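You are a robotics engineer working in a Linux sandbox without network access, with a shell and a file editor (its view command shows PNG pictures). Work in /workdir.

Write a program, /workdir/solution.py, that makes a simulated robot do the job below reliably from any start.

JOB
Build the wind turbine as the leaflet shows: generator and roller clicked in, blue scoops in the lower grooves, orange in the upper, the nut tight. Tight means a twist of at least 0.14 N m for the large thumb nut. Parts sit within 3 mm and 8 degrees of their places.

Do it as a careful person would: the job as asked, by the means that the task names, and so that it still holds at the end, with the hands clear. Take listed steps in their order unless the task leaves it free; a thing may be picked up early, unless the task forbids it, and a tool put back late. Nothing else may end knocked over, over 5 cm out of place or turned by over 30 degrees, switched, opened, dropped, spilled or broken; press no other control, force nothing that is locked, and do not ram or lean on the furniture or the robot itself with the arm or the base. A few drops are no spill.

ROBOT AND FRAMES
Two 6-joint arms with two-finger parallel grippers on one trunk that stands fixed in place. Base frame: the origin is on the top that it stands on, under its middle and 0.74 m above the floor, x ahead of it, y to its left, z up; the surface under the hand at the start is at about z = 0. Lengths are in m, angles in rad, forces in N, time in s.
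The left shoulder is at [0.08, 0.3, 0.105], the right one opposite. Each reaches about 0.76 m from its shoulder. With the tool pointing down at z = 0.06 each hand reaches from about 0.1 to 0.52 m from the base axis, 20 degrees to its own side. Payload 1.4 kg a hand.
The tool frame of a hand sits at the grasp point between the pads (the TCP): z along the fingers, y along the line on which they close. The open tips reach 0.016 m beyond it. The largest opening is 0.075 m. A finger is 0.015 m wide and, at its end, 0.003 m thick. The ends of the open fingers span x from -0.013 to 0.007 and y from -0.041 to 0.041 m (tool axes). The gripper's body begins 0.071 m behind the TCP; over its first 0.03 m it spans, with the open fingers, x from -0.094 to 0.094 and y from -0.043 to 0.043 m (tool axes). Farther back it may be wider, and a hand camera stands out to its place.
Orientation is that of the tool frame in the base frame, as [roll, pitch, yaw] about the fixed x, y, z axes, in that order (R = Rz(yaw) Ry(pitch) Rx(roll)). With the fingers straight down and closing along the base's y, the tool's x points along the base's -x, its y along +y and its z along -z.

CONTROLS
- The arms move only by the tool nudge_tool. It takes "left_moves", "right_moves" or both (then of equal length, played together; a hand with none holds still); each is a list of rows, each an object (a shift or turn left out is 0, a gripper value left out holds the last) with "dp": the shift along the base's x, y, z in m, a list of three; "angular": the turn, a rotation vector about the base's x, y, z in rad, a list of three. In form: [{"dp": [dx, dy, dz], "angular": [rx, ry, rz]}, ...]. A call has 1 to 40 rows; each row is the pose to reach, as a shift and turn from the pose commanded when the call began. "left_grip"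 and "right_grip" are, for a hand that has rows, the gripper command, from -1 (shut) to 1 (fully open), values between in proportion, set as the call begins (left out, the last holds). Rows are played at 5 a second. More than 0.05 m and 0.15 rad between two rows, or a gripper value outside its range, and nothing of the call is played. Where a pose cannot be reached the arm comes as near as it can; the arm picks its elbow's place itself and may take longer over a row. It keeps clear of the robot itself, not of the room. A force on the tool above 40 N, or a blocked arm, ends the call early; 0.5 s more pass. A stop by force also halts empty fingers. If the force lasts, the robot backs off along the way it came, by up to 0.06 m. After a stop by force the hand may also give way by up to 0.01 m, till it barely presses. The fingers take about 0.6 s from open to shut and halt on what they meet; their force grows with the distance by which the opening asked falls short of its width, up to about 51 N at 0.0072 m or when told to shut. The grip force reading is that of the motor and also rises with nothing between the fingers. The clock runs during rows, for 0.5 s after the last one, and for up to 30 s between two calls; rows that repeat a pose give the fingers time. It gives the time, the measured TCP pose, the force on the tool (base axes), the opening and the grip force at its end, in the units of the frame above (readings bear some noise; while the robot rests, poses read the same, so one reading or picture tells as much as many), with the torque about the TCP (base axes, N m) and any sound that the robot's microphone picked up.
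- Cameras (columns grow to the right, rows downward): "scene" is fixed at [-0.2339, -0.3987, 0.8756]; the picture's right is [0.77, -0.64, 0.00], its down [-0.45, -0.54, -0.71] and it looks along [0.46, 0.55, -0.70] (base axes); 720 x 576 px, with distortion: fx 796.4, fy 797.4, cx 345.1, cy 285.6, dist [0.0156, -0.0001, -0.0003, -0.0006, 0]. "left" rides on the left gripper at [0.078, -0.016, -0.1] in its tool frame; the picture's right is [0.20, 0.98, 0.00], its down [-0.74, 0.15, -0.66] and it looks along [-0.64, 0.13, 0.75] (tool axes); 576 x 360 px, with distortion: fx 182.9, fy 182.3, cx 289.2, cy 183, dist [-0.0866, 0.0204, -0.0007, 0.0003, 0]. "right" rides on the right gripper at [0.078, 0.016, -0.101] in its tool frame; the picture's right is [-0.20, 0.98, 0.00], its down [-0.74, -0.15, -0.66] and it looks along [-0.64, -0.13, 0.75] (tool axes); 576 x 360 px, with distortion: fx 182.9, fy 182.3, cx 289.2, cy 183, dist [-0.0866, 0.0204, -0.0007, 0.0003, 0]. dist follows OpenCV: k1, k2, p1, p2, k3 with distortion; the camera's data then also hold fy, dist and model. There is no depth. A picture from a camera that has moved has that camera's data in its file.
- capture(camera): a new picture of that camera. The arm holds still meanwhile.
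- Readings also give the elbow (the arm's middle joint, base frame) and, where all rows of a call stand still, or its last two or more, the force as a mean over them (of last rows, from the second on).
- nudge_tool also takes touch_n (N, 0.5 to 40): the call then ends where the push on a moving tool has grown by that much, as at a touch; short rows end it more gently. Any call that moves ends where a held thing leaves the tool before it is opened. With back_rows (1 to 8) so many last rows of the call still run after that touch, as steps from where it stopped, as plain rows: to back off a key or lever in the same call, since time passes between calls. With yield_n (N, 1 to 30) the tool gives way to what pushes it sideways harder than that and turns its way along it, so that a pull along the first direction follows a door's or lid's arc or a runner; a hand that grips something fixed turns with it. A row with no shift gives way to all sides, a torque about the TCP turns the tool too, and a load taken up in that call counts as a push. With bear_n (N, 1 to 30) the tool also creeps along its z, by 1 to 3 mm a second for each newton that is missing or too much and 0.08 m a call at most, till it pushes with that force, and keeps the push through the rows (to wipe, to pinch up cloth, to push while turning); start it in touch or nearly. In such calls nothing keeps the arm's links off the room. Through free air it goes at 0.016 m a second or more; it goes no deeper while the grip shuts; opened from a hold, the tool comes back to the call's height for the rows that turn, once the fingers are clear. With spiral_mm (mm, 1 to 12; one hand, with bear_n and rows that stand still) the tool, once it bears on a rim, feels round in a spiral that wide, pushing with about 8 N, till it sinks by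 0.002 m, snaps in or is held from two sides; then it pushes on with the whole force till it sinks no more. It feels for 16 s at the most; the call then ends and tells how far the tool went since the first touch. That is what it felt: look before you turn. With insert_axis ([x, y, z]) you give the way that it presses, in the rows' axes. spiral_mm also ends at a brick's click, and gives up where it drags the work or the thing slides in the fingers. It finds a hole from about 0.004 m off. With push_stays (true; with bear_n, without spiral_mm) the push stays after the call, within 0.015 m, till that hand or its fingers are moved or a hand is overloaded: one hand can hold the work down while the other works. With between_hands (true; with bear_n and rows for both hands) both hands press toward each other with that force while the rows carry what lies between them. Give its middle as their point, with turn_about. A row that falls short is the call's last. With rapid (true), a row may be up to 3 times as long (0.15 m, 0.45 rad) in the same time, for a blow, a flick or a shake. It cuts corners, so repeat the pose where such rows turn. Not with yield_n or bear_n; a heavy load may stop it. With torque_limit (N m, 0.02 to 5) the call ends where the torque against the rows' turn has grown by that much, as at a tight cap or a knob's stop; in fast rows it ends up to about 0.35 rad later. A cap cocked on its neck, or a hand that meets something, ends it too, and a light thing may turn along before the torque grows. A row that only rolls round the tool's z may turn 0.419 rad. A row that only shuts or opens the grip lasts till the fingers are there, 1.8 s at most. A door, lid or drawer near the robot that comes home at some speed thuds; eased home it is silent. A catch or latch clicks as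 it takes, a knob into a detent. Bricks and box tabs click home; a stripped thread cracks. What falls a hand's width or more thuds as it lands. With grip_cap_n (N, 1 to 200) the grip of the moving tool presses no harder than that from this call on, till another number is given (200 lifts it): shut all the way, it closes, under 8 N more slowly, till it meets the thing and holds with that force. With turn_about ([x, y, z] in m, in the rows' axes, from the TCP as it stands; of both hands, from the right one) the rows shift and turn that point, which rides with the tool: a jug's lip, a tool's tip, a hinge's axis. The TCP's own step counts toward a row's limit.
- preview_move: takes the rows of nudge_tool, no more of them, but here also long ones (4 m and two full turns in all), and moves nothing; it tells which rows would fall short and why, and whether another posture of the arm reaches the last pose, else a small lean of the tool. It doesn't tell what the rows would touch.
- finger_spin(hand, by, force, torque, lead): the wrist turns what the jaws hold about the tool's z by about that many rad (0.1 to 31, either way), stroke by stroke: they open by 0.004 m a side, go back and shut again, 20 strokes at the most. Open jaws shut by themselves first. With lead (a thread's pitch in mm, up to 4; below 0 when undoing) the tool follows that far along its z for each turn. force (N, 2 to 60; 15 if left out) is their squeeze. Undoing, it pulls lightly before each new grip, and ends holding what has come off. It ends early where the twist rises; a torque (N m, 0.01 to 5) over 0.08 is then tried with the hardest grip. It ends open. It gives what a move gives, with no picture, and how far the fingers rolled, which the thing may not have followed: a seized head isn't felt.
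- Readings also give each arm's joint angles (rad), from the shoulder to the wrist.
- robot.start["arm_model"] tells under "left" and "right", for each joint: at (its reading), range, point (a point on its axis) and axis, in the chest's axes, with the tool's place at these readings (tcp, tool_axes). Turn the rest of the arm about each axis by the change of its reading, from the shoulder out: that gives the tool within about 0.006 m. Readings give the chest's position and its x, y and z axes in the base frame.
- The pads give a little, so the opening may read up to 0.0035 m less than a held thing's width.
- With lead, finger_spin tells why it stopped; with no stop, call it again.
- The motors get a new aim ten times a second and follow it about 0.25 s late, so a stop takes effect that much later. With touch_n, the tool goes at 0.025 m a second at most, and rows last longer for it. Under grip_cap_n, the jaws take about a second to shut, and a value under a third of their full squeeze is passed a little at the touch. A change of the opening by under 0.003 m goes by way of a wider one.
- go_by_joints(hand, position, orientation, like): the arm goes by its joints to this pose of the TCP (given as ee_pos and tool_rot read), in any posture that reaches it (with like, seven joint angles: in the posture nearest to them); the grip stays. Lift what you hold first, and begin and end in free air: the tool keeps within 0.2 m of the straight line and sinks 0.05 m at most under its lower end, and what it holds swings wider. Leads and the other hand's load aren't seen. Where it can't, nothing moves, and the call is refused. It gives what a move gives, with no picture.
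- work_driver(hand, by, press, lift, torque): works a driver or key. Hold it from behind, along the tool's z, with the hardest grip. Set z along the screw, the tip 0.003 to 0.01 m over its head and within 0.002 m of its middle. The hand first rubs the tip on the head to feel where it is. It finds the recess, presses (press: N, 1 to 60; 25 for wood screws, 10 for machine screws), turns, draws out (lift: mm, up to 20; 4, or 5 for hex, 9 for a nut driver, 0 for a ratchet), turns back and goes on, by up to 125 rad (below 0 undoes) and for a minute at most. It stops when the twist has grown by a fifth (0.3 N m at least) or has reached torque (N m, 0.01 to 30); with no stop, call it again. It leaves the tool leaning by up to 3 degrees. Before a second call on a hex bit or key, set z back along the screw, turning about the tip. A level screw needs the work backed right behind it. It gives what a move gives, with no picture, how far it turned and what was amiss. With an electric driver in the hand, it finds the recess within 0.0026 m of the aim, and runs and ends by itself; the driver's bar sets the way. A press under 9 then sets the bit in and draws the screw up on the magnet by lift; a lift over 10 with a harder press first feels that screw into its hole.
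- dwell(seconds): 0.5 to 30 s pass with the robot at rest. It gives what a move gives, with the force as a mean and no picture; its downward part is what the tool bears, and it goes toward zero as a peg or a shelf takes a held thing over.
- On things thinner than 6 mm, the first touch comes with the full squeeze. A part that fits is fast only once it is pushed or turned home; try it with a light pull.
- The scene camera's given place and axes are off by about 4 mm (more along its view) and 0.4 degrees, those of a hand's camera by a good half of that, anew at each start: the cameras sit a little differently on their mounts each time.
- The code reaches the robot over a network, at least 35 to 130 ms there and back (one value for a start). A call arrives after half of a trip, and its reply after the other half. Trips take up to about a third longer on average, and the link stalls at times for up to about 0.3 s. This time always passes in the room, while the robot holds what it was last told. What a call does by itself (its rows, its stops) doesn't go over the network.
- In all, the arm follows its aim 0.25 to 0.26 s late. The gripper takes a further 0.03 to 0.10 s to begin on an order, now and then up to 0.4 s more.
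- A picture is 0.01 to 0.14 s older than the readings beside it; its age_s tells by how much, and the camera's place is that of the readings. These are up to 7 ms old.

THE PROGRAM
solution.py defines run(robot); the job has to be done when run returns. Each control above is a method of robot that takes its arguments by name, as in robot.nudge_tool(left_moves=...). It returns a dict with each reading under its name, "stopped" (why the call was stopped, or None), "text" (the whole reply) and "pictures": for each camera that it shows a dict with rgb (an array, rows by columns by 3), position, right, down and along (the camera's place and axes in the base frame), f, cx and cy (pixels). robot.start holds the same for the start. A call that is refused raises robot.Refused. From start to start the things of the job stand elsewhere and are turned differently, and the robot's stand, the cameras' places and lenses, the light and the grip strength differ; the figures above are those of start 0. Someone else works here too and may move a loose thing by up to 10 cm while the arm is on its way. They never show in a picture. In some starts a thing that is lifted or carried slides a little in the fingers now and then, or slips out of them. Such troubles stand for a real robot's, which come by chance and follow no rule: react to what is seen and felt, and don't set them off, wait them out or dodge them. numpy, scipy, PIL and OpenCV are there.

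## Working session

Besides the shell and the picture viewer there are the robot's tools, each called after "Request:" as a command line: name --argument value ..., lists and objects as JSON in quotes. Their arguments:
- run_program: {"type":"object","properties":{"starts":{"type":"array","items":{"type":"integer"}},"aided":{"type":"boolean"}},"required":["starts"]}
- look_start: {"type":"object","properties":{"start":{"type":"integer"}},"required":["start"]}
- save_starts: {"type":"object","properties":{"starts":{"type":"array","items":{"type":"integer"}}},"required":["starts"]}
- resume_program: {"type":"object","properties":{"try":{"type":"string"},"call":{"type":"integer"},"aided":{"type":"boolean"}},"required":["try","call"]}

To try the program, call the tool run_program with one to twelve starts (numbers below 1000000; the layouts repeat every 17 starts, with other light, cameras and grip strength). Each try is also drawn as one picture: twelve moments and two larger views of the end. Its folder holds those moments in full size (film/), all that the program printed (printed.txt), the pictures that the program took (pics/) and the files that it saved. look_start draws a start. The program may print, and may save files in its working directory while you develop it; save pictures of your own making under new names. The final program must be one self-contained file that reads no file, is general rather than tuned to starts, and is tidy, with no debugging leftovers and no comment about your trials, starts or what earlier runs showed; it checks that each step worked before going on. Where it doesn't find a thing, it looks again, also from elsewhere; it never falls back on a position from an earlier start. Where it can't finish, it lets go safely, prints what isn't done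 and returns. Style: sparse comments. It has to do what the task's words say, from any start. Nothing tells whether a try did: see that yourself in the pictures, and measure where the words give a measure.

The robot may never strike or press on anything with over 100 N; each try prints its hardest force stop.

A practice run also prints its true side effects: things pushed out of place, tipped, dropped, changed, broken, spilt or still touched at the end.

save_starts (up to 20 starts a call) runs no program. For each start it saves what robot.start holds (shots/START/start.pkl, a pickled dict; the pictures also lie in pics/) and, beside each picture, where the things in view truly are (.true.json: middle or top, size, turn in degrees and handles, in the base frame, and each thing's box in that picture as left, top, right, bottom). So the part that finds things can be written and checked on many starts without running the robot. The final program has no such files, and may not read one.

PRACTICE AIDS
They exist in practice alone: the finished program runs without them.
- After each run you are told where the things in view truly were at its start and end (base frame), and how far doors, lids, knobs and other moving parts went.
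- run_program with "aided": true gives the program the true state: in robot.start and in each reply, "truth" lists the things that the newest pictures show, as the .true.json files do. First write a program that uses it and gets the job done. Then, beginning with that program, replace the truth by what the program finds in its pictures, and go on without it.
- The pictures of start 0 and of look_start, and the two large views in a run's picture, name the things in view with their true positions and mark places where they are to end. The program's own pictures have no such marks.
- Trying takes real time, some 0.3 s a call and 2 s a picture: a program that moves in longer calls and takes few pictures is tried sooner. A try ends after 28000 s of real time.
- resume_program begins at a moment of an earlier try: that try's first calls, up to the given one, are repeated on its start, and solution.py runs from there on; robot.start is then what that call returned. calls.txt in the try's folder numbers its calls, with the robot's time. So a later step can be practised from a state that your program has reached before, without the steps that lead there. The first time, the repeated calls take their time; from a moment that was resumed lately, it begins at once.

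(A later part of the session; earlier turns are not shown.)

```bash
cd /workdir && cat dev/c_vision.py
```

```text
from b_shapes import *


# ------------------------------------------------------------------ vision

def twists_about(points, axes):
    """Motions (shift at the origin, turn) of unit turns about these axes, one a column."""
    return np.hstack([np.cross(points, axes), axes]).T


class Node:
    """A frame within its parent's frame; one of a kind has that kind's shape."""

    def __init__(self, pose, parent=None, kind=None):
        self.state, self.parent, self.kind, self.shape = pose, parent, kind, SHAPES.get(kind)

    @property
    def world(self):
        return self.parent.world @ self.state if self.parent else self.state

    def chain(self):
        return [self] + (self.parent.chain() if self.parent else [])

    def correct(self, state, step):
        self.state = state.plus(step)

    def twists(self):
        axes = self.parent.world.R if self.parent else np.eye(3)
        return np.hstack([np.vstack([axes, 0 * axes]), twists_about(self.world.p, axes.T)])


def doubt(xy, z=0.01, lean=0.01, yaw=0.01):
    """Covariance of a pose from standard deviations in mm and degrees."""
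    return np.diag(np.square([xy * MM, xy * MM, z * MM, lean * DEG, lean * DEG, yaw * DEG]))


def camera_pose(picture):
    u, _, vt = np.linalg.svd(np.array([picture['right'], picture['down'], picture['along']]).T)
    return Pose(picture['position'], u @ vt)


class View:
    """A white-balanced picture in opponent colours, with its lens and its camera's frame."""

    def __init__(self, picture, node):
        self.node = node
        self.focal = np.array([picture['f'], picture.get('fy', picture['f'])])
        self.centre = np.array([picture['cx'], picture['cy']])
        self.dist = np.array(picture.get('dist', np.zeros(5)), float)
        rgb = np.asarray(picture['rgb'], np.float32)
        coarse = cv2.resize(rgb, None, fx=0.125, fy=0.125, interpolation=cv2.INTER_AREA).reshape(-1, 3)
        coarse = coarse[coarse.mean(1) >= 0.7 * np.percentile(coarse.mean(1), 70)]
        tint = np.median(coarse / (coarse.mean(1, keepdims=True) + 1e-3), axis=0)
        self.image = cv2.transform(rgb, OPPONENT * np.float32(140 / np.median(coarse.mean(1)) / tint))
        self.limits = np.array(rgb.shape[1::-1]) - 1

    def project(self, points):
        q = self.node.world.local(points)
        z = np.maximum(q[..., 2], 0.3 * norm(q) + 1e-9)
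        x, y = q[..., 0] / z, q[..., 1] / z
        k1, k2, p1, p2, k3 = self.dist
        rr = x * x + y * y
        k = 1 + rr * (k1 + rr * (k2 + rr * k3))
        return np.stack([x * k + 2 * p1 * x * y + p2 * (rr + 2 * x * x),
                         y * k + p1 * (rr + 2 * y * y) + 2 * p2 * x * y], -1) * self.focal + self.centre

    def rays(self, pixels):
        flat = cv2.undistortPointsIter(((pixels - self.centre) / self.focal).reshape(-1, 1, 2), np.eye(3), self.dist,
                                       None, None, (cv2.TERM_CRITERIA_COUNT, 12, 0))[:, 0]
        return unit(np.c_[flat, np.ones(len(flat))]) @ self.node.world.R.T

    def inside(self, pixels, margin=2.0):
        return np.all((pixels >= margin) & (pixels <= self.limits - margin), axis=-1)

    def scale(self, point):
        """Length that one pixel covers at this point."""
        return max(self.node.world.local(point)[2], 0.03) / self.focal[0]


def sample(image, pixels, method=cv2.INTER_LINEAR):
    flat = np.asarray(pixels, np.float32).reshape(-1, 2)
    padded = np.zeros((len(flat) // 1024 + 1, 1024, 2), np.float32)
    padded.reshape(-1, 2)[:len(flat)] = flat
    values = cv2.remap(image, padded, None, method, borderMode=cv2.BORDER_REPLICATE)
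    return values.reshape(-1, *image.shape[2:])[:len(flat)].reshape(pixels.shape[:-1] + image.shape[2:])


def cast(things, eye, rays):
    """Distance to the first of the things that each ray meets, and the paint there."""
    depth, paint = np.full(len(rays), np.inf), np.zeros(len(rays), int)
    for thing in things:
        pose = thing.world
        middle = pose(thing.shape.middle) - eye
        along = np.maximum(rays @ middle, 0)
        near = np.flatnonzero(middle @ middle - along ** 2 < thing.shape.size ** 2)
        own_eye, own_rays = pose.local(eye), rays[near] @ pose.R
        for solid in thing.shape.solids if len(near) else ():
            t = solid.depth(own_eye, own_rays)
            closer = t < depth[near]
            depth[near[closer]], paint[near[closer]] = t[closer], solid.paint
    return depth, paint


EDGE_NOISE = 0.5


class Outline:
    """The visible edges of a thing in a view, each with the likeliest steps in colour across it."""

    def __init__(self, view, thing, scene, reach):
        self.view, self.thing, self.count, self.found = view, thing, 0, 0
        pose, eye = thing.world, view.node.world.p
        step = 3 * view.scale(pose(thing.shape.middle))
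        curves = [c for solid in thing.shape.solids for c in solid.curves(pose.local(eye), step)]
        if not curves:
            return
        points, tangents, outs = (np.vstack(part) for part in zip(*curves))
        pixels = view.project(pose(points))
        keep = np.flatnonzero(view.inside(pixels, 3))
        sight = pose(points[keep] + 0.2 * MM * outs[keep]) - eye
        keep = keep[cast(scene, eye, unit(sight))[0] > norm(sight) - 0.1 * MM]
        if not len(keep):
            return
        pixels = pixels[keep]
        along = unit(view.project(pose(points[keep] + 0.1 * MM * tangents[keep])) - pixels)
        across = along[:, ::-1] * (1, -1)
        paints = cast(scene, eye, view.rays(np.vstack([pixels - across, pixels + across])))[1].reshape(2, -1)
        change = SHADES[paints[1]] - SHADES[paints[0]]
        coloured = norm(change[:, 1:]) > 20
        shiny = (paints == PAINT['steel']).any(0) & (np.abs(change[:, 0]) < 65) & ~coloured
        good = (paints[0] != paints[1]) & (coloured | shiny | (np.abs(change[:, 0]) > 30))
        good &= (paints != PAINT['unknown']).all(0)
        if not good.any():
            return
        change[shiny, 0] = 45
        probe = change * np.where(coloured[:, None], (0.01, 1, 1), (1, 0, 0))
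        probe = (probe / np.maximum(np.sum(probe * change, 1, keepdims=True), 1))[good]
        self.index = keep[good]
        self.points, self.across, self.count = points[keep[good]], across[good], int(good.sum())
        beside = view.project(pose(self.points + MM * outs[keep[good]])) - pixels[good]
        self.outward = np.sign(np.sum(beside * self.across, 1))
        offsets = np.arange(-reach - 1, reach + 1.01, 0.5)
        grid = pixels[good, None] + offsets[:, None] * self.across[:, None]
        strip = sample(view.image, grid + np.array([-1, 0, 1])[:, None, None, None] * along[good, None], cv2.INTER_CUBIC)
        profile = np.einsum('nkc,nc->nk', strip.mean(0), probe)
        slope = (profile[:, 3:] + profile[:, 2:-1] - profile[:, 1:-2] - profile[:, :-3]) / 2
        slope = np.where(shiny[good, None], np.abs(slope), slope)
        before, here, after = slope[:, :-2], slope[:, 1:-1], slope[:, 2:]
        strength = np.where((here >= before) & (here > after) & (here > 0.06), here, 0)
        where = offsets[2:-3] + 0.25 + 0.25 * (after - before) / np.maximum(2 * here - before - after, 1e-6)
        best = np.argsort(-strength, axis=1)[:, :3]
        strength = np.take_along_axis(strength, best, 1)
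        self.strength = strength / np.maximum(strength[:, :1], 0.2)
        self.steps = np.take_along_axis(where, best, 1) + np.sum(pixels[good] * self.across, 1, keepdims=True)

    def misfit(self, slack):
        """Misses (pixels), their weights, and their gradients for a motion of the thing."""
        points = self.thing.world(self.points)
        seen = np.sum(self.view.project(points + 1e-5 * np.eye(4, 3)[:, None]) * self.across, -1)
        misses = seen[3][:, None] - self.steps
        trust = self.strength ** 2 / (1 + (misses / slack) ** 2) ** 2
        rows, pick = np.arange(self.count), trust.argmax(1)
        self.miss, self.weight = misses[rows, pick], trust[rows, pick]
        self.found = int(np.sum((np.abs(self.miss) < 1.0) & (self.weight > 0)))
        gradient = (seen[:3] - seen[3]).T / 1e-5
        return self.miss, self.weight, np.hstack([gradient, np.cross(points, gradient)])

    def information(self, slack):
        """Normal equations for a motion of the thing against the camera; the last column is their right side."""
        miss, weight, gradient = self.misfit(slack)
        J = np.hstack([gradient, miss[:, None], self.across, self.outward[:, None]])
        A = J.T @ (J * weight[:, None]) / EDGE_NOISE ** 2
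        # A whole outline may lie a little off or look a little too wide; that is eliminated here.
        rides_along = self.view.node.parent and self.thing.parent is self.view.node.parent
        bias = np.square((0.3, 0.3, 0.6) if rides_along else (0.15, 0.15, 0.15))
        return A[:6, :7] - A[:6, 7:] @ np.linalg.solve(A[7:, 7:] + np.diag(1 / bias), A[7:, :7])


def matched(outlines, thing=None):
    """How many edge points were found, and how many should show."""
    own = [o for o in outlines if thing is None or o.thing is thing]
    return sum(o.found for o in own), sum(o.count for o in own)


def agrees(outlines, thing, share):
    """Whether this share of the thing's edges was found, or too little of it shows to tell."""
    found, count = matched(outlines, thing)
    return count < 10 or found >= share * count


class Belief:
    """One Gaussian over the errors of many frames."""

    def __init__(self):
        self.slots, self.cov = {}, np.zeros((0, 0))

    def assume(self, node, cov):
        if node not in self.slots:
            self.slots[node] = slice(len(self.cov), len(self.cov) + len(cov))
            self.cov = np.pad(self.cov, (0, len(cov)))
        self.cov[self.slots[node]] = self.cov[:, self.slots[node]] = 0
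        return self.loosen(node, cov)

    def loosen(self, node, cov):
        self.cov[self.slots[node], self.slots[node]] += cov
        return self

    def forget_all_but(self, things, kinds):
        """Drops the frames of these kinds that are no longer among the things."""
        kept = {node: slot for node, slot in self.slots.items() if node.kind not in kinds or node in things}
        index = np.r_[tuple(kept.values())]
        self.cov = self.cov[np.ix_(index, index)]
        self.slots = {node: slice(*np.searchsorted(index, (slot.start, slot.stop))) for node, slot in kept.items()}

    def fade(self, node, keep, variance):
        """Keeps a share of each of the node's errors and makes the rest unknown again."""
        self.cov[self.slots[node]] *= keep[:, None]
        self.cov[:, self.slots[node]] *= keep
        self.loosen(node, np.diag(variance * (1 - keep ** 2)))
        node.correct(node.state * keep, 0)

    def attach(self, node, parent, keep):
        """Makes the node ride with a new parent. The matrix keep maps its errors to those that remain."""
        motion = self.twists(node) - self.twists(parent)
        node.state, node.parent = parent.world.inv() @ node.world, parent
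        change = np.eye(len(self.cov))
        change[self.slots[node]] = keep @ np.linalg.solve(node.twists(), motion)
        self.cov = change @ self.cov @ change.T
        return self

    def snapshot(self):
        return {node: node.state for node in self.slots}, self.cov.copy()

    def restore(self, snapshot):
        self.apply(snapshot[0], np.zeros(len(self.cov)))
        self.cov = snapshot[1].copy()

    def apply(self, states, step):
        for node, slot in self.slots.items():
            node.correct(states[node], step[slot])

    def twists(self, node):
        T = np.zeros((6, len(self.cov)))
        for link in node.chain():
            if link in self.slots:
                T[:, self.slots[link]] = link.twists()
        return T

    def fit(self, sightings, reaches, guess=0):
        """Moves the frames till the outlines match. A sighting is (view, things to match, all that may hide them)."""
        states, prior = self.snapshot()
        step, outlines = np.zeros(len(prior)) + guess, []
        self.apply(states, step)
        for reach in reaches:
            outlines = [Outline(view, thing, scene, reach) for view, things, scene in sightings for thing in things]
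            outlines = [o for o in outlines if o.count]
            for slack in (0.7, 0.45, 0.3):
                H, g = np.zeros_like(prior), np.zeros(len(prior))
                for outline in outlines:
                    A = outline.information(max(slack * reach, 0.9))
                    T = self.twists(outline.thing) - self.twists(outline.view.node)
                    H += T.T @ A[:, :6] @ T
                    g += T.T @ A[:, 6]
                cov = np.linalg.solve(np.eye(len(prior)) + prior @ H, prior)
                self.cov, step = (cov + cov.T) / 2, cov @ (H @ step - g)
                self.apply(states, step)
        return outlines
```

```bash
cd /workdir && cat dev/d_body.py dev/e_find.py
```

```text
from c_vision import *


# ---------------------------------------------------------- the arm's body

def weight_torques(hand, q):
    tool, points, axes = forward(hand, q)
    masses = np.array([0, 1.24, 0.85, 0.46, 0.35, 0.65])
    centres = np.array([points[0], (points[1] + points[2]) / 2, (points[2] + points[3]) / 2,
                        (points[3] + 3 * points[4]) / 4 + 0.04 * axes[4], points[4] + 0.036 * tool.R[:, 2],
                        tool((-0.044, 0, -0.09))])
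    return np.array([np.cross(masses[j:] @ (centres[j:] - points[j]), -9.81 * UP) @ axes[j] for j in range(6)])


class Tool(Node):
    """The true tool frame. Its errors: joint zeros, sag under weight, wander with posture, and the arm's seat."""
    SAG = np.array([0, 0.55, 0.45, 5.5, 8, 0]) * 1e-3
    PLAY = np.array([1.2, 0, 0, 2.5, 1.9, 1.0]) * 1e-3
    VARIANCE = np.square(1e-3 * np.array([15, 15, 15, 35, 35, 35, 0, 0.4, 0.4, 3.5, 6, 0,
                                          0.8, 0.6, 0.6, 1.5, 1.5, 1.5, 4, 4, 3, 8, 12, 0]))

    def __init__(self, hand, q):
        super().__init__(np.zeros(24))
        self.hand, self.q, self.trend = hand, q, np.zeros(6)
        self.follow(q)

    def follow(self, q):
        """Takes a new reading; gives the share of each error that outlasts the move."""
        moved, self.q, self.torques = q - self.q, q, weight_torques(self.hand, q)
        self.trend = np.clip(self.trend + moved / 0.002, -1, 1)
        self.correct(self.state, 0)
        return np.repeat([1, 1, np.exp(-0.01 - norm(moved) / 0.5), 1], 6)

    def bend(self, torques):
        zeros, sag, wander, _ = self.state.reshape(4, 6)
        return zeros + (self.SAG + sag) * torques + wander + self.PLAY * np.clip(torques / 0.15 - self.trend, -1, 1)

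    def correct(self, state, step):
        self.state = state + step
        root = Pose(arm_root(self.hand))
        self.seat = root.plus(self.state[18:]) @ root.inv()
        self.angles = self.q + self.bend(self.torques)
        pose, self.points, self.axes = forward(self.hand, self.angles)
        self.pose = self.seat @ pose

    @property
    def world(self):
        return self.pose

    def twists(self):
        joints = twists_about(self.seat(self.points), self.axes @ self.seat.R.T)
        return np.hstack([joints, joints * self.torques, joints, Node(Pose(arm_root(self.hand))).twists()])

    def angles_for(self, pose):
        return inverse(self.hand, self.seat.inv() @ pose)

    def pose_at(self, angles):
        return self.seat @ forward(self.hand, angles)[0]

    def reading_at(self, angles):
        """The pose that is read when the joints truly stand at these angles."""
        return forward(self.hand, angles - self.bend(weight_torques(self.hand, angles - self.state[:6])))[0]

    def room(self, angles):
        return -1.0 if angles is None else min(joint_room(angles), joint_room(angles - self.state[:6]))


def link_balls(hand, q):
    """Balls that fill the arm from the shoulder to the gripper's motor."""
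    tool, points, axes = forward(hand, q)
    crook = points[2] + 0.06 * rot_z(q[0]) @ rot_y(q[1] + q[2]) @ UP
    centres = np.vstack([np.linspace(points[1], points[2], 7), np.linspace(crook, points[3], 7), points[4],
                         points[4] + 0.055 * axes[4], (points[3] + points[4]) / 2 + 0.04 * axes[4],
                         tool((-0.044, 0, -0.12))])
    return centres, MM * np.array([55, 42, 38, 38, 38, 42, 55, 55, 40, 36, 36, 36, 40, 48, 40, 42, 42, 36])


@functools.lru_cache(maxsize=None)
def hand_balls(hand, gap_mm):
    """Balls that fill the camera, the palm and the fingers, in the tool's frame."""
    balls = [(87, -18 * SIDE[hand], -111, 19)]
    balls += [(x, -(6 + 0.14 * x) * SIDE[hand], -111, 6) for x in range(-8, 70, 8)]
    balls += [(x, y, -84, 18) for x in (-80, -62, -44, -26, -9) for y in (-28, 0, 28)]
    balls += [(x, side * (gap_mm / 2 + 12), -63, 12) for x in (-84, -64, -44, -24, -5) for side in (1, -1)]
    for z, back, thick in ((14, -8, 3), (8, -12, 4), (2, -16, 5), (-5, -21, 6), (-14, -28, 8), (-25, -36, 12),
                           (-38, -45, 18), (-50, -56, 24)):
        balls += [(x, side * (gap_mm + thick) / 2, z, thick / 2)
                  for x in np.linspace(back + thick / 2, 7 - thick / 2, 4) for side in (1, -1)]
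    balls = np.array(balls) * MM
    return balls[:, :3], balls[:, 3]


def camera_mount(hand):
    side = SIDE[hand]
    return camera_pose({'position': (0.0782, -0.0162 * side, -0.1007), 'right': (0.2031 * side, 0.9792, 0),
                        'down': (-0.7385, 0.1532 * side, -0.6566), 'along': (-0.643, 0.1333 * side, 0.7542)})
from d_body import *


# ----------------------------------------------------------- finding parts

SCOOPS = ('blue', 'orange')
HUES = {'pine': (163, 210, 0.2), 'green': (135, 170, 0.35), 'blue': (230, 280, 0.33), 'orange': (41, 64, 0.45),
        'yellow': (64, 95, 0.45), 'red': (10, 42, 0.45), 'slate': (205, 295, 0.08)}
# Per kind: the paint that gives it away, that patch's height, and a radius within and one beyond it (mm).
PATCHES = {'base': ('pine', 13, 40, 100), 'disc': ('green', 3, 45, 60), 'plate': ('white', 3, 47, 57),
           'wheel': ('yellow', 9, 19, 31), 'blue': ('blue', 26, 6, 44), 'orange': ('orange', 26, 6, 44),
           'generator': ('slate', 13, 10, 31), 'nut': ('black', 8, 11, 26), 'roller': ('red', 6, 4, 16),
           'bearing': ('black', 8, 7.5, 11)}
CELL = 0.0015


def paint_map(view, paint):
    """How much each pixel looks like the paint; against the table, it stands out by about 1."""
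    light, a, b = cv2.split(cv2.GaussianBlur(view.image, (0, 0), 0.7))
    light = np.maximum(light, 0) + 6
    saturation = np.hypot(a, b) / light
    if paint not in HUES:
        return np.log(light * (1 + saturation)) / -0.7 if paint == 'black' else np.log(light) / 0.22 - 4 * saturation
    low, high, least = HUES[paint]
    if paint == 'slate':
        saturation = np.minimum(saturation, 0.5 - saturation)
    hue = np.degrees(np.arctan2(b, a)) % 360
    return np.clip(np.minimum(hue - low, high - hue) / 4 + 0.5, 0, 1) * np.clip(saturation / least - 0.5, 0, 1)


def table_grid(low, high, z):
    x, y = np.meshgrid(np.arange(low[0], high[0], CELL), np.arange(low[1], high[1], CELL), indexing='ij')
    return np.stack([x, y, np.full_like(x, z)], -1)


def in_sight(view, scene, points):
    flat = points.reshape(-1, 3)
    sight = flat - view.node.world.p
    free = cast(scene, view.node.world.p, unit(sight))[0] > norm(sight)
    return (free & view.inside(view.project(flat))).reshape(points.shape[:-1])


def bare(view, scene, grid):
    """Where on a grid nothing known covers the picture."""
    coarse, eye = grid[2::4, 2::4], view.node.world.p
    empty = np.isinf(cast(scene, eye, unit(coarse.reshape(-1, 3) - eye))[0]).reshape(coarse.shape[:2])
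    return (cv2.resize(np.float32(empty), grid.shape[1::-1]) > 0.6) & view.inside(view.project(grid))


def patch_places(view, paints, kind, scene, low, high):
    """Places between two corners where a patch like the kind's shows, the likeliest first."""
    _, z, within, beyond = PATCHES[kind]
    grid = table_grid(np.subtract(low, beyond * MM), np.add(high, beyond * MM), z * MM)
    values = np.where(bare(view, scene, grid), sample(paints, view.project(grid)), np.float32('nan'))
    score = np.zeros_like(values)
    for way in polar(np.arange(20) * np.pi / 10, MM / CELL)[:, :2]:
        inner, outer = (np.roll(values, np.round(r * way).astype(int), (0, 1)) for r in (within, beyond))
        score += np.nan_to_num(np.clip(inner - outer, -0.6, 0.6)) / 12
    score = cv2.GaussianBlur(score, (0, 0), 1) * np.all((grid[..., :2] >= low) & (grid[..., :2] <= high), axis=-1)
    while score.max() > 0.12:
        place = grid[np.unravel_index(score.argmax(), score.shape)]
        score[norm(grid - place) < max(0.6 * beyond, 12) * MM] = 0
        yield place * (1, 1, 0)


def stencil(view, thing, margin):
    """A grid of pixels round the thing, with the thing's depth and its softened patch on it."""
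    middle = thing.world(thing.shape.middle)
    reach = (thing.shape.size + margin) / view.scale(middle)
    steps = np.linspace(-reach, reach, 48)
    pixels = view.project(middle) + np.stack(np.meshgrid(steps, steps), -1)
    depth, paint = (x.reshape(48, 48) for x in cast([thing], view.node.world.p, view.rays(pixels)))
    patch = np.float32(paint == PAINT[PATCHES[thing.kind][0]])
    return pixels, depth, cv2.GaussianBlur(patch, (0, 0), max(24 / reach, 0.5))


def slide_into_place(view, paints, thing):
    """Shifts the thing on the table to where its patch matches best; gives the match."""
    pixels, _, patch = stencil(view, thing, 20 * MM)
    template = np.float32(1.15 * patch - cv2.GaussianBlur(patch, (0, 0), 2))
    match = cv2.filter2D(sample(paints, pixels) - 0.5, -1, template, borderType=cv2.BORDER_REPLICATE)[12:37, 12:37]
    row, column = np.unravel_index(match.argmax(), match.shape)
    middle, eye = thing.world(thing.shape.middle), view.node.world.p
    ray = view.rays(view.project(middle) + pixels[row + 12, column + 12] - pixels[24, 24])[0]
    thing.state = thing.state.shifted(eye + ray * (middle - eye)[2] / ray[2] - middle)
    return match.max()


def likeness(view, paints, thing, scene):
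    """How well the thing's patch shows where it should, from 0 to 1; None if it is mostly hidden."""
    pixels, depth, patch = stencil(view, thing, 2 * MM)
    other = cast(scene, view.node.world.p, view.rays(pixels))[0].reshape(depth.shape)
    near = cv2.dilate(np.uint8(np.isfinite(depth)), np.ones((7, 7))) > 0
    if thing.kind == 'bearing':
        heights = view.node.world.p[2] + depth * view.rays(pixels)[:, 2].reshape(depth.shape)
        near = heights > thing.world.p[2] + thing.shape.height - MM
    shown = near & view.inside(pixels) & (depth <= other)
    least = {'black': 0.75, 'pine': 0.25}.get(PATCHES[thing.kind][0], 0.45)
    if patch[shown].sum() <= least * patch.sum() or patch[shown].std() < 0.1:
        return None
    (own, shared), (_, seen) = np.cov(patch[shown], sample(paints, pixels)[shown])
    return np.clip(shared / own / 0.7, 0, 1) * max(shared, 0) / np.sqrt(own * seen + 1e-12)


def groove_yaw(view, plate, scene):
    """The turn of a plate at which its grooves lie on the darkest lines."""
    arc = np.linspace(0.1, np.pi - 0.1, 14)
    lines = GROOVE.p + polar(arc, np.array([[17.0], [14.3], [19.7]]) * MM, GROOVE_DEPTH)
    yaws = np.arange(0, 360, 2) * DEG
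    points = np.array([upright(plate.world.p, yaw)(lines) for yaw in yaws])
    light = sample(view.image, view.project(points))[..., 0]
    darker = np.clip(light[:, 1:].min(1) - light[:, 0], -10, 30) * in_sight(view, scene, points[:, 0] + 2 * MM * UP)
    return yaws[darker.sum(1).reshape(3, -1).sum(0).argmax()]


def overlaps(thing, scene):
    if thing.kind == 'base':
        return False
    body = thing.shape.solids[0]
    foot = thing.world(polar(body.arc(MM), body.radius - MM, 2.7 * MM))
    return any(other.shape.solids[0].distance(other.world.local(foot)).min() < 0.5 * MM for other in scene)


def match_at(view, paints, kind, place, scene):
    """The best match (score, thing) for a thing of this kind that stands near a place."""
    tries = [Node(upright(place, -np.pi / 2), None, kind)]
    if kind in SCOOPS:
        tries = [Node(upright(place - polar(yaw, 0.008), yaw), None, kind) for yaw in np.arange(0, 360, 20) * DEG]
    if PATCHES[kind][0] in HUES:
        tries.sort(key=lambda thing: -slide_into_place(view, paints, thing))
    matches = []
    for thing in tries[:3]:
        sighting = [(view, [thing], scene + [thing])]
        Belief().assume(thing, doubt(6, yaw=15)).fit(sighting, (np.clip(min(thing.shape.radius / 4, 5 * MM) / view.scale(place), 2, 9),))
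        if kind == 'plate':
            thing.state = upright(thing.state.p, groove_yaw(view, thing, scene + [thing]))
        found, count = matched(Belief().assume(thing, doubt(6, yaw=15)).fit(sighting, (3, 2)))
        alike = 0 if overlaps(thing, scene) else likeness(view, paints, thing, scene) or 0
        matches.append((alike * found / max(count, 10), thing))
    return max(matches, key=lambda match: match[0])


def find(view, kind, scene, low, high):
    """The best match (score, thing) for a thing that stands between two corners and is not yet in the scene."""
    paints, best = paint_map(view, PATCHES[kind][0]), (0.0, None)
    for place in itertools.islice(patch_places(view, paints, kind, scene, low, high), 8):
        best = max(best, match_at(view, paints, kind, place, scene), key=lambda match: match[0])
        if best[0] > 0.85:
            break
    return best
```

```bash
cd /workdir && cat dev/f_arm.py dev/g_cell.py
```

```text
from e_find import *


# ------------------------------------------------------------- moving arms

class Setback(Exception):
    """A step did not work out."""


WIDEST = 0.075


class Arm:
    def __init__(self, cell, hand):
        self.cell, self.hand, self.held, self.calibrated, self.surveys = cell, hand, None, False, 0
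        self.settled = False
        self.aim = self.reading = self.pose_in(cell.robot.start)
        self.tool = Tool(hand, inverse(hand, self.reading))
        self.camera = Node(camera_mount(hand), self.tool)
        self.fingers = [Node(Pose(), self.tool, kind) for kind in ('finger+', 'finger-')]
        self.palm, self.links, self.fittings = Node(Pose(), self.tool, 'palm'), Node(Pose()), Node(Pose(), self.tool)
        cell.belief.assume(self.tool, np.diag(Tool.VARIANCE)).assume(self.camera, doubt(1.8, 2, 0.25, 0.25))
        self.read(cell.robot.start)

    def pose_in(self, reply):
        return Pose(reply[self.hand + '_ee_pos'], Rotation.from_euler('xyz', reply[self.hand + '_tool_rot']).as_matrix())

    def read(self, reply):
        self.reading, self.gap = self.pose_in(reply), reply[self.hand + '_finger_gap']
        self.force, self.torque = (np.array(reply[self.hand + key]) for key in ('_contact_force', '_wrist_torque'))
        self.cell.belief.fade(self.tool, self.tool.follow(inverse(self.hand, self.reading)), Tool.VARIANCE)
        for finger, side in zip(self.fingers, (1, -1)):
            finger.state = Pose((0, side * self.gap / 2, 0))
        self.links.state, self.links.shape = self.tool.seat, Shape(Balls(*link_balls(self.hand, self.tool.angles)))
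        centres, radii = hand_balls(self.hand, round(self.gap / MM))
        behind = centres[:, 2] < -0.06
        self.fittings.shape = Shape(Balls(centres[behind], radii[behind] + 5 * MM))

    def play(self, aims, gap=None, **options):
        """Sends the aims as rows; gives the last reply."""
        if gap is not None:
            options[self.hand + '_grip'] = float(np.clip(2 * gap / WIDEST - 1, -1, 1))
        for first in range(0, len(aims), 40):
            steps = [aim.minus(self.aim) for aim in aims[first:first + 40]]
            options[self.hand + '_moves'] = [{'dp': s[:3].tolist(), 'angular': s[3:].tolist()} for s in steps]
            reply = self.cell.take(self.cell.robot.nudge_tool(**options))
            if reply['stopped']:
                self.aim, self.settled = self.reading, False
                break
            self.aim = self.aim.plus(steps[-1])
        return reply

    def settle(self):
        """Gives the robot the present aim as an absolute pose, so that both count shifts from the same one."""
        self.cell.take(self.cell.robot.go_by_joints(hand=self.hand, position=self.aim.p.tolist(),
                                                    orientation=Rotation.from_matrix(self.aim.R).as_euler('xyz').tolist()))
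        self.settled = True

    def ramp(self, aim, speed, start=None):
        """Aims along a straight line."""
        start = start or self.aim
        step = aim.minus(start)
        rows = int(max(norm(step[:3]) / (0.2 * speed), norm(step[3:]) / 0.1)) + 1
        return [start.plus(step * (i + 1) / rows) for i in range(rows)]

    def grip(self, gap, force=200):
        self.play([self.aim] * 4, gap, grip_cap_n=force)

    def aim_for(self, pose):
        angles = self.tool.angles_for(pose)
        if self.tool.room(angles) < -0.02:
            raise Setback('a pose is out of reach')
        return self.tool.reading_at(angles)

    def slide(self, pose, speed=0.06, rest=1):
        aim = self.aim_for(pose)
        return self.play(self.ramp(aim, speed) + [aim] * rest)

    def rise(self):
        """Straight up over everything, leaning outward as the wrist demands."""
        pose, across = self.tool.world, self.tool.axes[1]
        lean = 0.5 + self.tool.angles[1:4].sum()
        self.slide(pose.plus(np.r_[max(0.265 - pose.p[2], 0) * UP, -max(lean, 0) * across]), 0.12)

    def trim(self, pose, speed=0.02):
        """A short move that allows for the way in which the tool trails its aim."""
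        lag = np.clip(self.aim.minus(self.reading), -LAG_LIMIT, LAG_LIMIT)
        aim = self.aim_for(pose).plus(lag)
        return self.play(self.ramp(aim, speed) + [aim])

    def clearance(self, postures, obstacles, gap=None, load=None):
        """Least distance of the arm and its load from the obstacles in each posture."""
        hand, radii = hand_balls(self.hand, round((self.gap if gap is None else gap) / MM))
        if load is not None:
            hand, radii = np.vstack([hand, load]), np.r_[radii, np.zeros(len(load))]
        centres, own = [], []
        for angles in postures:
            links, link_radii = link_balls(self.hand, angles)
            balls = forward(self.hand, angles)[0](hand)
            own.append(np.min(Balls(links[:7], link_radii[:7] - 0.01).distance(balls) - radii))
            centres.append(np.vstack([links[3:], balls]))
        radii = np.tile(np.r_[link_radii[3:], radii], len(postures))
        centres = self.tool.seat(np.vstack(centres))
        distance = centres[:, 2] + np.where(radii < 5 * MM, 0.012, 0)
        for thing in obstacles:
            near = np.flatnonzero(norm(centres - thing.world(thing.shape.middle)) < thing.shape.size + radii + 0.05)
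            for solid in thing.shape.solids if len(near) else ():
                distance[near] = np.minimum(distance[near], solid.distance(thing.world.local(centres[near])))
        return np.minimum((distance - radii).reshape(len(postures), -1).min(1), own)

    def load(self):
        return self.held.state(skin(self.held.kind)) if self.held else None

    def posture(self, bearing, reach, height, tilt, swivel=0.0):
        spot = arm_root(self.hand) * (1, 1, 0) + polar(bearing, reach, height)
        return inverse(self.hand, Pose(spot, hand_rotation(bearing, tilt) @ rot_z(-swivel)))

    def route(self, goal):
        """Postures that lead to the goal clear of everything known."""
        start, obstacles, load = self.tool.angles, self.cell.obstacles(self), self.load()
        ends = [self.tool.pose_at(angles) for angles in (start, goal)]
        at_ends = self.clearance([start, goal], obstacles, load=load)
        sides = []
        for angles, pose in zip((start, goal), ends):
            lifted = [self.tool.angles_for(pose.raised(dz)) for dz in (0.03, 0.07, 0.12)]
            lifted += [self.tool.angles_for(pose.shifted(polar(pose.yaw + a, 0.07, 0.03))) for a in np.arange(8) * np.pi / 4]
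            lifted += [self.posture(angles[0], *stop, angles[5] * share) for stop in STOPS for share in (0, 1)]
            sides.append([q for q in lifted if self.tool.room(q) > 0.02])
        stops = [start, goal] + sides[0] + sides[1]
        lengths = cdist(stops * JOINT_WEIGHTS, stops * JOINT_WEIGHTS) + 0.03
        for margin, flare in ((0.025, 0.3), (0.012, 0.15)) if self.calibrated else ((0.05, 0.2), (0.03, 0.1)):
            costs, clear = lengths.copy(), set()
            while True:
                before = dijkstra(costs, indices=1, return_predecessors=True)[1]
                if before[0] < 0:
                    break
                path = [0]
                while path[-1] != 1:
                    path.append(before[path[-1]])
                for i, j in set(zip(path, path[1:])) - clear:
                    between = np.linspace(stops[i], stops[j], int(lengths[i, j] / 0.008))
                    spots = np.array([self.tool.pose_at(angles).p for angles in between])
                    eased = [min(room, 0.7 * room) - MM + flare * np.maximum(norm(spots - end.p) - 0.025, 0)
                             for room, end in zip(at_ends, ends)]
                    if np.any(self.clearance(between, obstacles, load=load) < np.minimum(margin, np.minimum(*eased))):
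                        costs[i, j] = costs[j, i] = np.inf
                        break
                    clear.add((i, j))
                else:
                    return [stops[i] for i in path]
        raise Setback('there is no free way for the arm')

    def leg(self, start, end):
        """Aims from one posture to another, the closer together the nearer the arm is to something."""
        shares = np.linspace(0, 1, int(norm((end - start) * JOINT_WEIGHTS) / 0.006) + 2)
        postures = start + shares[:, None] * (end - start)
        poses = [forward(self.hand, angles)[0] for angles in postures]
        steps = np.array([later.minus(earlier) for earlier, later in zip(poses, poses[1:])])
        way = np.r_[0, np.cumsum(np.maximum(norm(steps[:, :3]), 0.3 * norm(steps[:, 3:])))]
        stride = np.clip(0.7 * self.clearance(postures, self.cell.obstacles(self), load=self.load()), 6 * MM, 0.04)
        stride[[0, -1]] = np.minimum(stride[[0, -1]], 0.02)
        stride = (stride + 0.35 * np.abs(way[:, None] - way)).min(1)
        rows = np.r_[0, np.cumsum(np.diff(way) / stride[1:])]
        shares = np.interp(np.linspace(0, rows[-1], int(rows[-1]) + 2)[1:], rows, shares)
        return [self.tool.reading_at(start + share * (end - start)) for share in shares]

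    def travel(self, goal):
        """Goes to a pose or posture by a free way."""
        goal = self.tool.angles_for(goal) if isinstance(goal, Pose) else goal
        if self.tool.room(goal) < 0:
            raise Setback('a pose is out of reach')
        path = self.route(goal)
        aims = self.ramp(self.tool.reading_at(path[0]), 0.1)
        for start, end in zip(path, path[1:]):
            aims += self.leg(start, end)
        reply = self.play(aims + aims[-1:] * 2)
        if not reply['stopped'] and not self.settled:
            self.settle()
        if reply['stopped'] or norm(self.tool.world.p - self.tool.pose_at(goal).p) > 0.025:
            raise Setback(f'the arm stopped short ({reply["stopped"]})')


LAG_LIMIT = np.repeat([5 * MM, 1.5 * DEG], 3)
JOINT_WEIGHTS = np.array([0.35, 0.35, 0.3, 0.22, 0.2, 0.2])
STOPS = ((0.2, 0.14, 0.1), (0.24, 0.27, 0.5), (0.36, 0.28, 0.55), (0.33, 0.15, 0.25))


@functools.lru_cache(maxsize=None)
def skin(kind):
    """Points on a part's outer edges."""
    return np.vstack([polar(solid.arc(8 * MM), solid.radius, z)
                      for solid in SHAPES[kind].solids[:2] for z in (solid.z0, solid.z1)])
from f_arm import *


# ------------------------------------------------------------ the workplace

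KIT = {'disc': 1, 'blue': 3, 'orange': 3, 'plate': 2, 'wheel': 1, 'generator': 1, 'nut': 1, 'roller': 1, 'bearing': 1}
GOOD_MATCH = 0.5


class Cell:
    """What is known of the arms, the cameras and the things on the table."""

    def __init__(self, robot):
        self.robot, self.belief = robot, Belief()
        self.scene_camera = Node(camera_pose(robot.start['pictures']['scene']))
        self.belief.assume(self.scene_camera, doubt(3.5, 4.5, 0.3, 0.3))
        self.arms = [Arm(self, hand) for hand in SIDE]
        self.fixtures, self.bounds = [Node(Pose(), None, 'trunk')], []
        self.base, self.loose, self.fitted, self.clicks = None, [], [], 0

    def take(self, reply):
        for arm in self.arms:
            arm.read(reply)
        for line in reply['text'].splitlines():
            if line.startswith('heard'):
                self.clicks += line.count('snap') - line.count('pop')
        return reply

    def things(self):
        return [self.base] * bool(self.base) + self.fitted + self.loose + [arm.held for arm in self.arms if arm.held]

    def obstacles(self, arm=None):
        """All that stands on the table and, if an arm is given, the other arm."""
        others = [node for other in self.arms if arm not in (None, other) for node in (other.links, other.fittings, *other.fingers)]
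        return self.fixtures + self.bounds + [self.base] * bool(self.base) + self.fitted + self.loose + others

    def scene(self, view):
        """All that may show in a view."""
        bodies = [node for arm in self.arms for node in (arm.links, arm.palm, *arm.fingers)]
        return self.fixtures + self.things() + bodies + [a.fittings for a in self.arms if a.camera is not view.node]

    def view(self, arm=None):
        name = arm.hand if arm else 'scene'
        return View(self.robot.capture(camera=name)['pictures'][name], arm.camera if arm else self.scene_camera)

    def sightings(self, views, things):
        return [(view, things, self.scene(view)) for view in views]

    def update(self, views, reaches=(5, 3, 2)):
        """Brings the belief in line with the views; gives the outlines, and the things that are not where expected."""
        things, before = self.things(), self.belief.snapshot()
        outlines = self.belief.fit(self.sightings(views, things), reaches)
        odd = [thing for thing in things if not agrees(outlines, thing, 0.45)]
        if odd:
            self.belief.restore(before)
            outlines = self.belief.fit(self.sightings(views, [thing for thing in things if thing not in odd]), reaches)
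        for part in self.loose:
            self.belief.loosen(part, doubt(0.15, 0, 0, 0.5))
        return outlines, odd

    def look(self, *views, reaches=(5, 3, 2)):
        """Updates the belief, gives up loose parts that have gone, and seeks the missing ones."""
        outlines, odd = self.update(views, reaches)
        for part in set(odd) & set(self.loose):
            again = Belief().assume(part, doubt(4, yaw=15)).fit(self.sightings(views, [part]), (6, 3, 2))
            self.belief.assume(part, doubt(2, yaw=8))
            if not agrees(again, part, 0.65):
                self.loose.remove(part)
        for view in views:
            self.seek(view)
        return outlines

    def missing(self, kind):
        return KIT[kind] - sum(thing.kind == kind for thing in self.things())

    def seek(self, view):
        low, high = (-0.03, self.base.world.p[1] - 0.45), (0.75, self.base.world.p[1] + 0.48)
        if view.node is not self.scene_camera:
            below = view.node.parent.world.p[:2]
            low, high = np.maximum(low, below - 0.3), np.minimum(high, below + 0.3)
        for kind in KIT:
            while self.missing(kind) and np.all(np.subtract(high, low) > 0.05):
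                score, part = find(view, kind, self.scene(view), low, high)
                if score < GOOD_MATCH or score < 0.8 and overlaps(part, self.bounds):
                    break
                self.add_loose(part, view)

    def add_loose(self, part, view):
        self.belief.forget_all_but(self.things(), KIT)
        self.loose.append(part)
        SHAPES['other kit'].solids[0].clearings.append(self.base.world.local(part.world.p)[:2])
        self.belief.assume(part, doubt(10, yaw=20)).fit([(view, [part], self.scene(view))], (2,))

    def find_base(self, view):
        score, base = find(view, 'base', self.scene(view), (0.1, -0.6), (0.65, 0.75))
        if score > 0.35:
            self.base = base
            self.fixtures.append(Node(Pose(), base, 'leaflets'))
            self.bounds = [Node(Pose(), base, kind) for kind in ('wall', 'other kit')]
            self.belief.assume(base, doubt(10, yaw=5)).fit([(view, [base], self.scene(view))], (4, 2))
            self.seek(view)

    def calibrate(self, arm, view):
        """The first match of a hand's view, which may be off by several degrees."""
        self.belief.fit([(view, arm.fingers, [arm.palm, *arm.fingers])], (6, 3, 2))
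        before, results = self.belief.snapshot(), []
        for wrist in [(0, 0, 0), *itertools.product((-0.04, 0.04), repeat=3)]:
            guess = np.zeros(len(self.belief.cov))
            guess[self.belief.slots[arm.tool]][3:6] = wrist
            outlines = self.belief.fit([(view, self.things(), self.scene(view))], (20, 10, 5, 3), guess)
            found, count = matched(outlines)
            agreeing = sum(o.count >= 15 and o.found > 0.7 * o.count for o in outlines)
            results.append((found / max(count, 1) * (agreeing >= 2), self.belief.snapshot()))
            self.belief.restore(before)
            if results[-1][0] > 0.75:
                break
        share, best = max(results, key=lambda result: result[0])
        if share > 0.6:
            self.belief.restore(best)
            arm.calibrated = True

    def lookouts(self, arm):
        """Postures from which the hand's camera sees the table, those that face the base first."""
        facing = heading(self.base.world.p - arm_root(arm.hand))
        for reach, height, tilt in ((0.2, 0.15, 0.1), (0.34, 0.15, 0.15), (0.27, 0.25, 0.45)):
            for turn in (0, -0.6, 0.6, -1.1, 1.1):
                posture = arm.posture(facing + turn * SIDE[arm.hand], reach, height, tilt, 0.4 * turn)
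                if arm.tool.room(posture) > 0.02 and arm.clearance([posture], self.obstacles(arm))[0] > (0.02 if arm.calibrated else 0.04):
                    yield posture

    def survey(self, arm, done):
        for posture in self.lookouts(arm):
            if done():
                return
            try:
                arm.travel(posture)
            except Setback:
                continue
            self.look(self.view())
            view = self.view(arm)
            if not arm.calibrated:
                self.calibrate(arm, view)
            if arm.calibrated:
                self.look(view, reaches=(10, 5, 3, 2))
                arm.surveys += 1

    def park(self, arm):
        arm.travel(arm.posture(1.2 * SIDE[arm.hand], 0.26, 0.2, 0.3))

    def complete(self):
        return not any(self.missing(kind) for kind in KIT)

    def explore(self):
        for arm in self.arms:
            arm.rise()
            arm.settle()
        self.find_base(self.view())
        for arm, turn in itertools.product(self.arms, (-0.5, 0.4)):
            if not self.base:
                arm.travel(arm.posture(turn * SIDE[arm.hand], 0.26, 0.3, 0.6))
                self.find_base(self.view())
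        if not self.base:
            raise Setback('the base is not in sight')
        self.arms.sort(key=lambda arm: norm(self.base.world.p - arm_root(arm.hand)))
        builder, helper = self.arms
        self.park(helper)
        self.look(self.view())
        self.survey(builder, lambda: builder.surveys >= 3 and self.complete())
```

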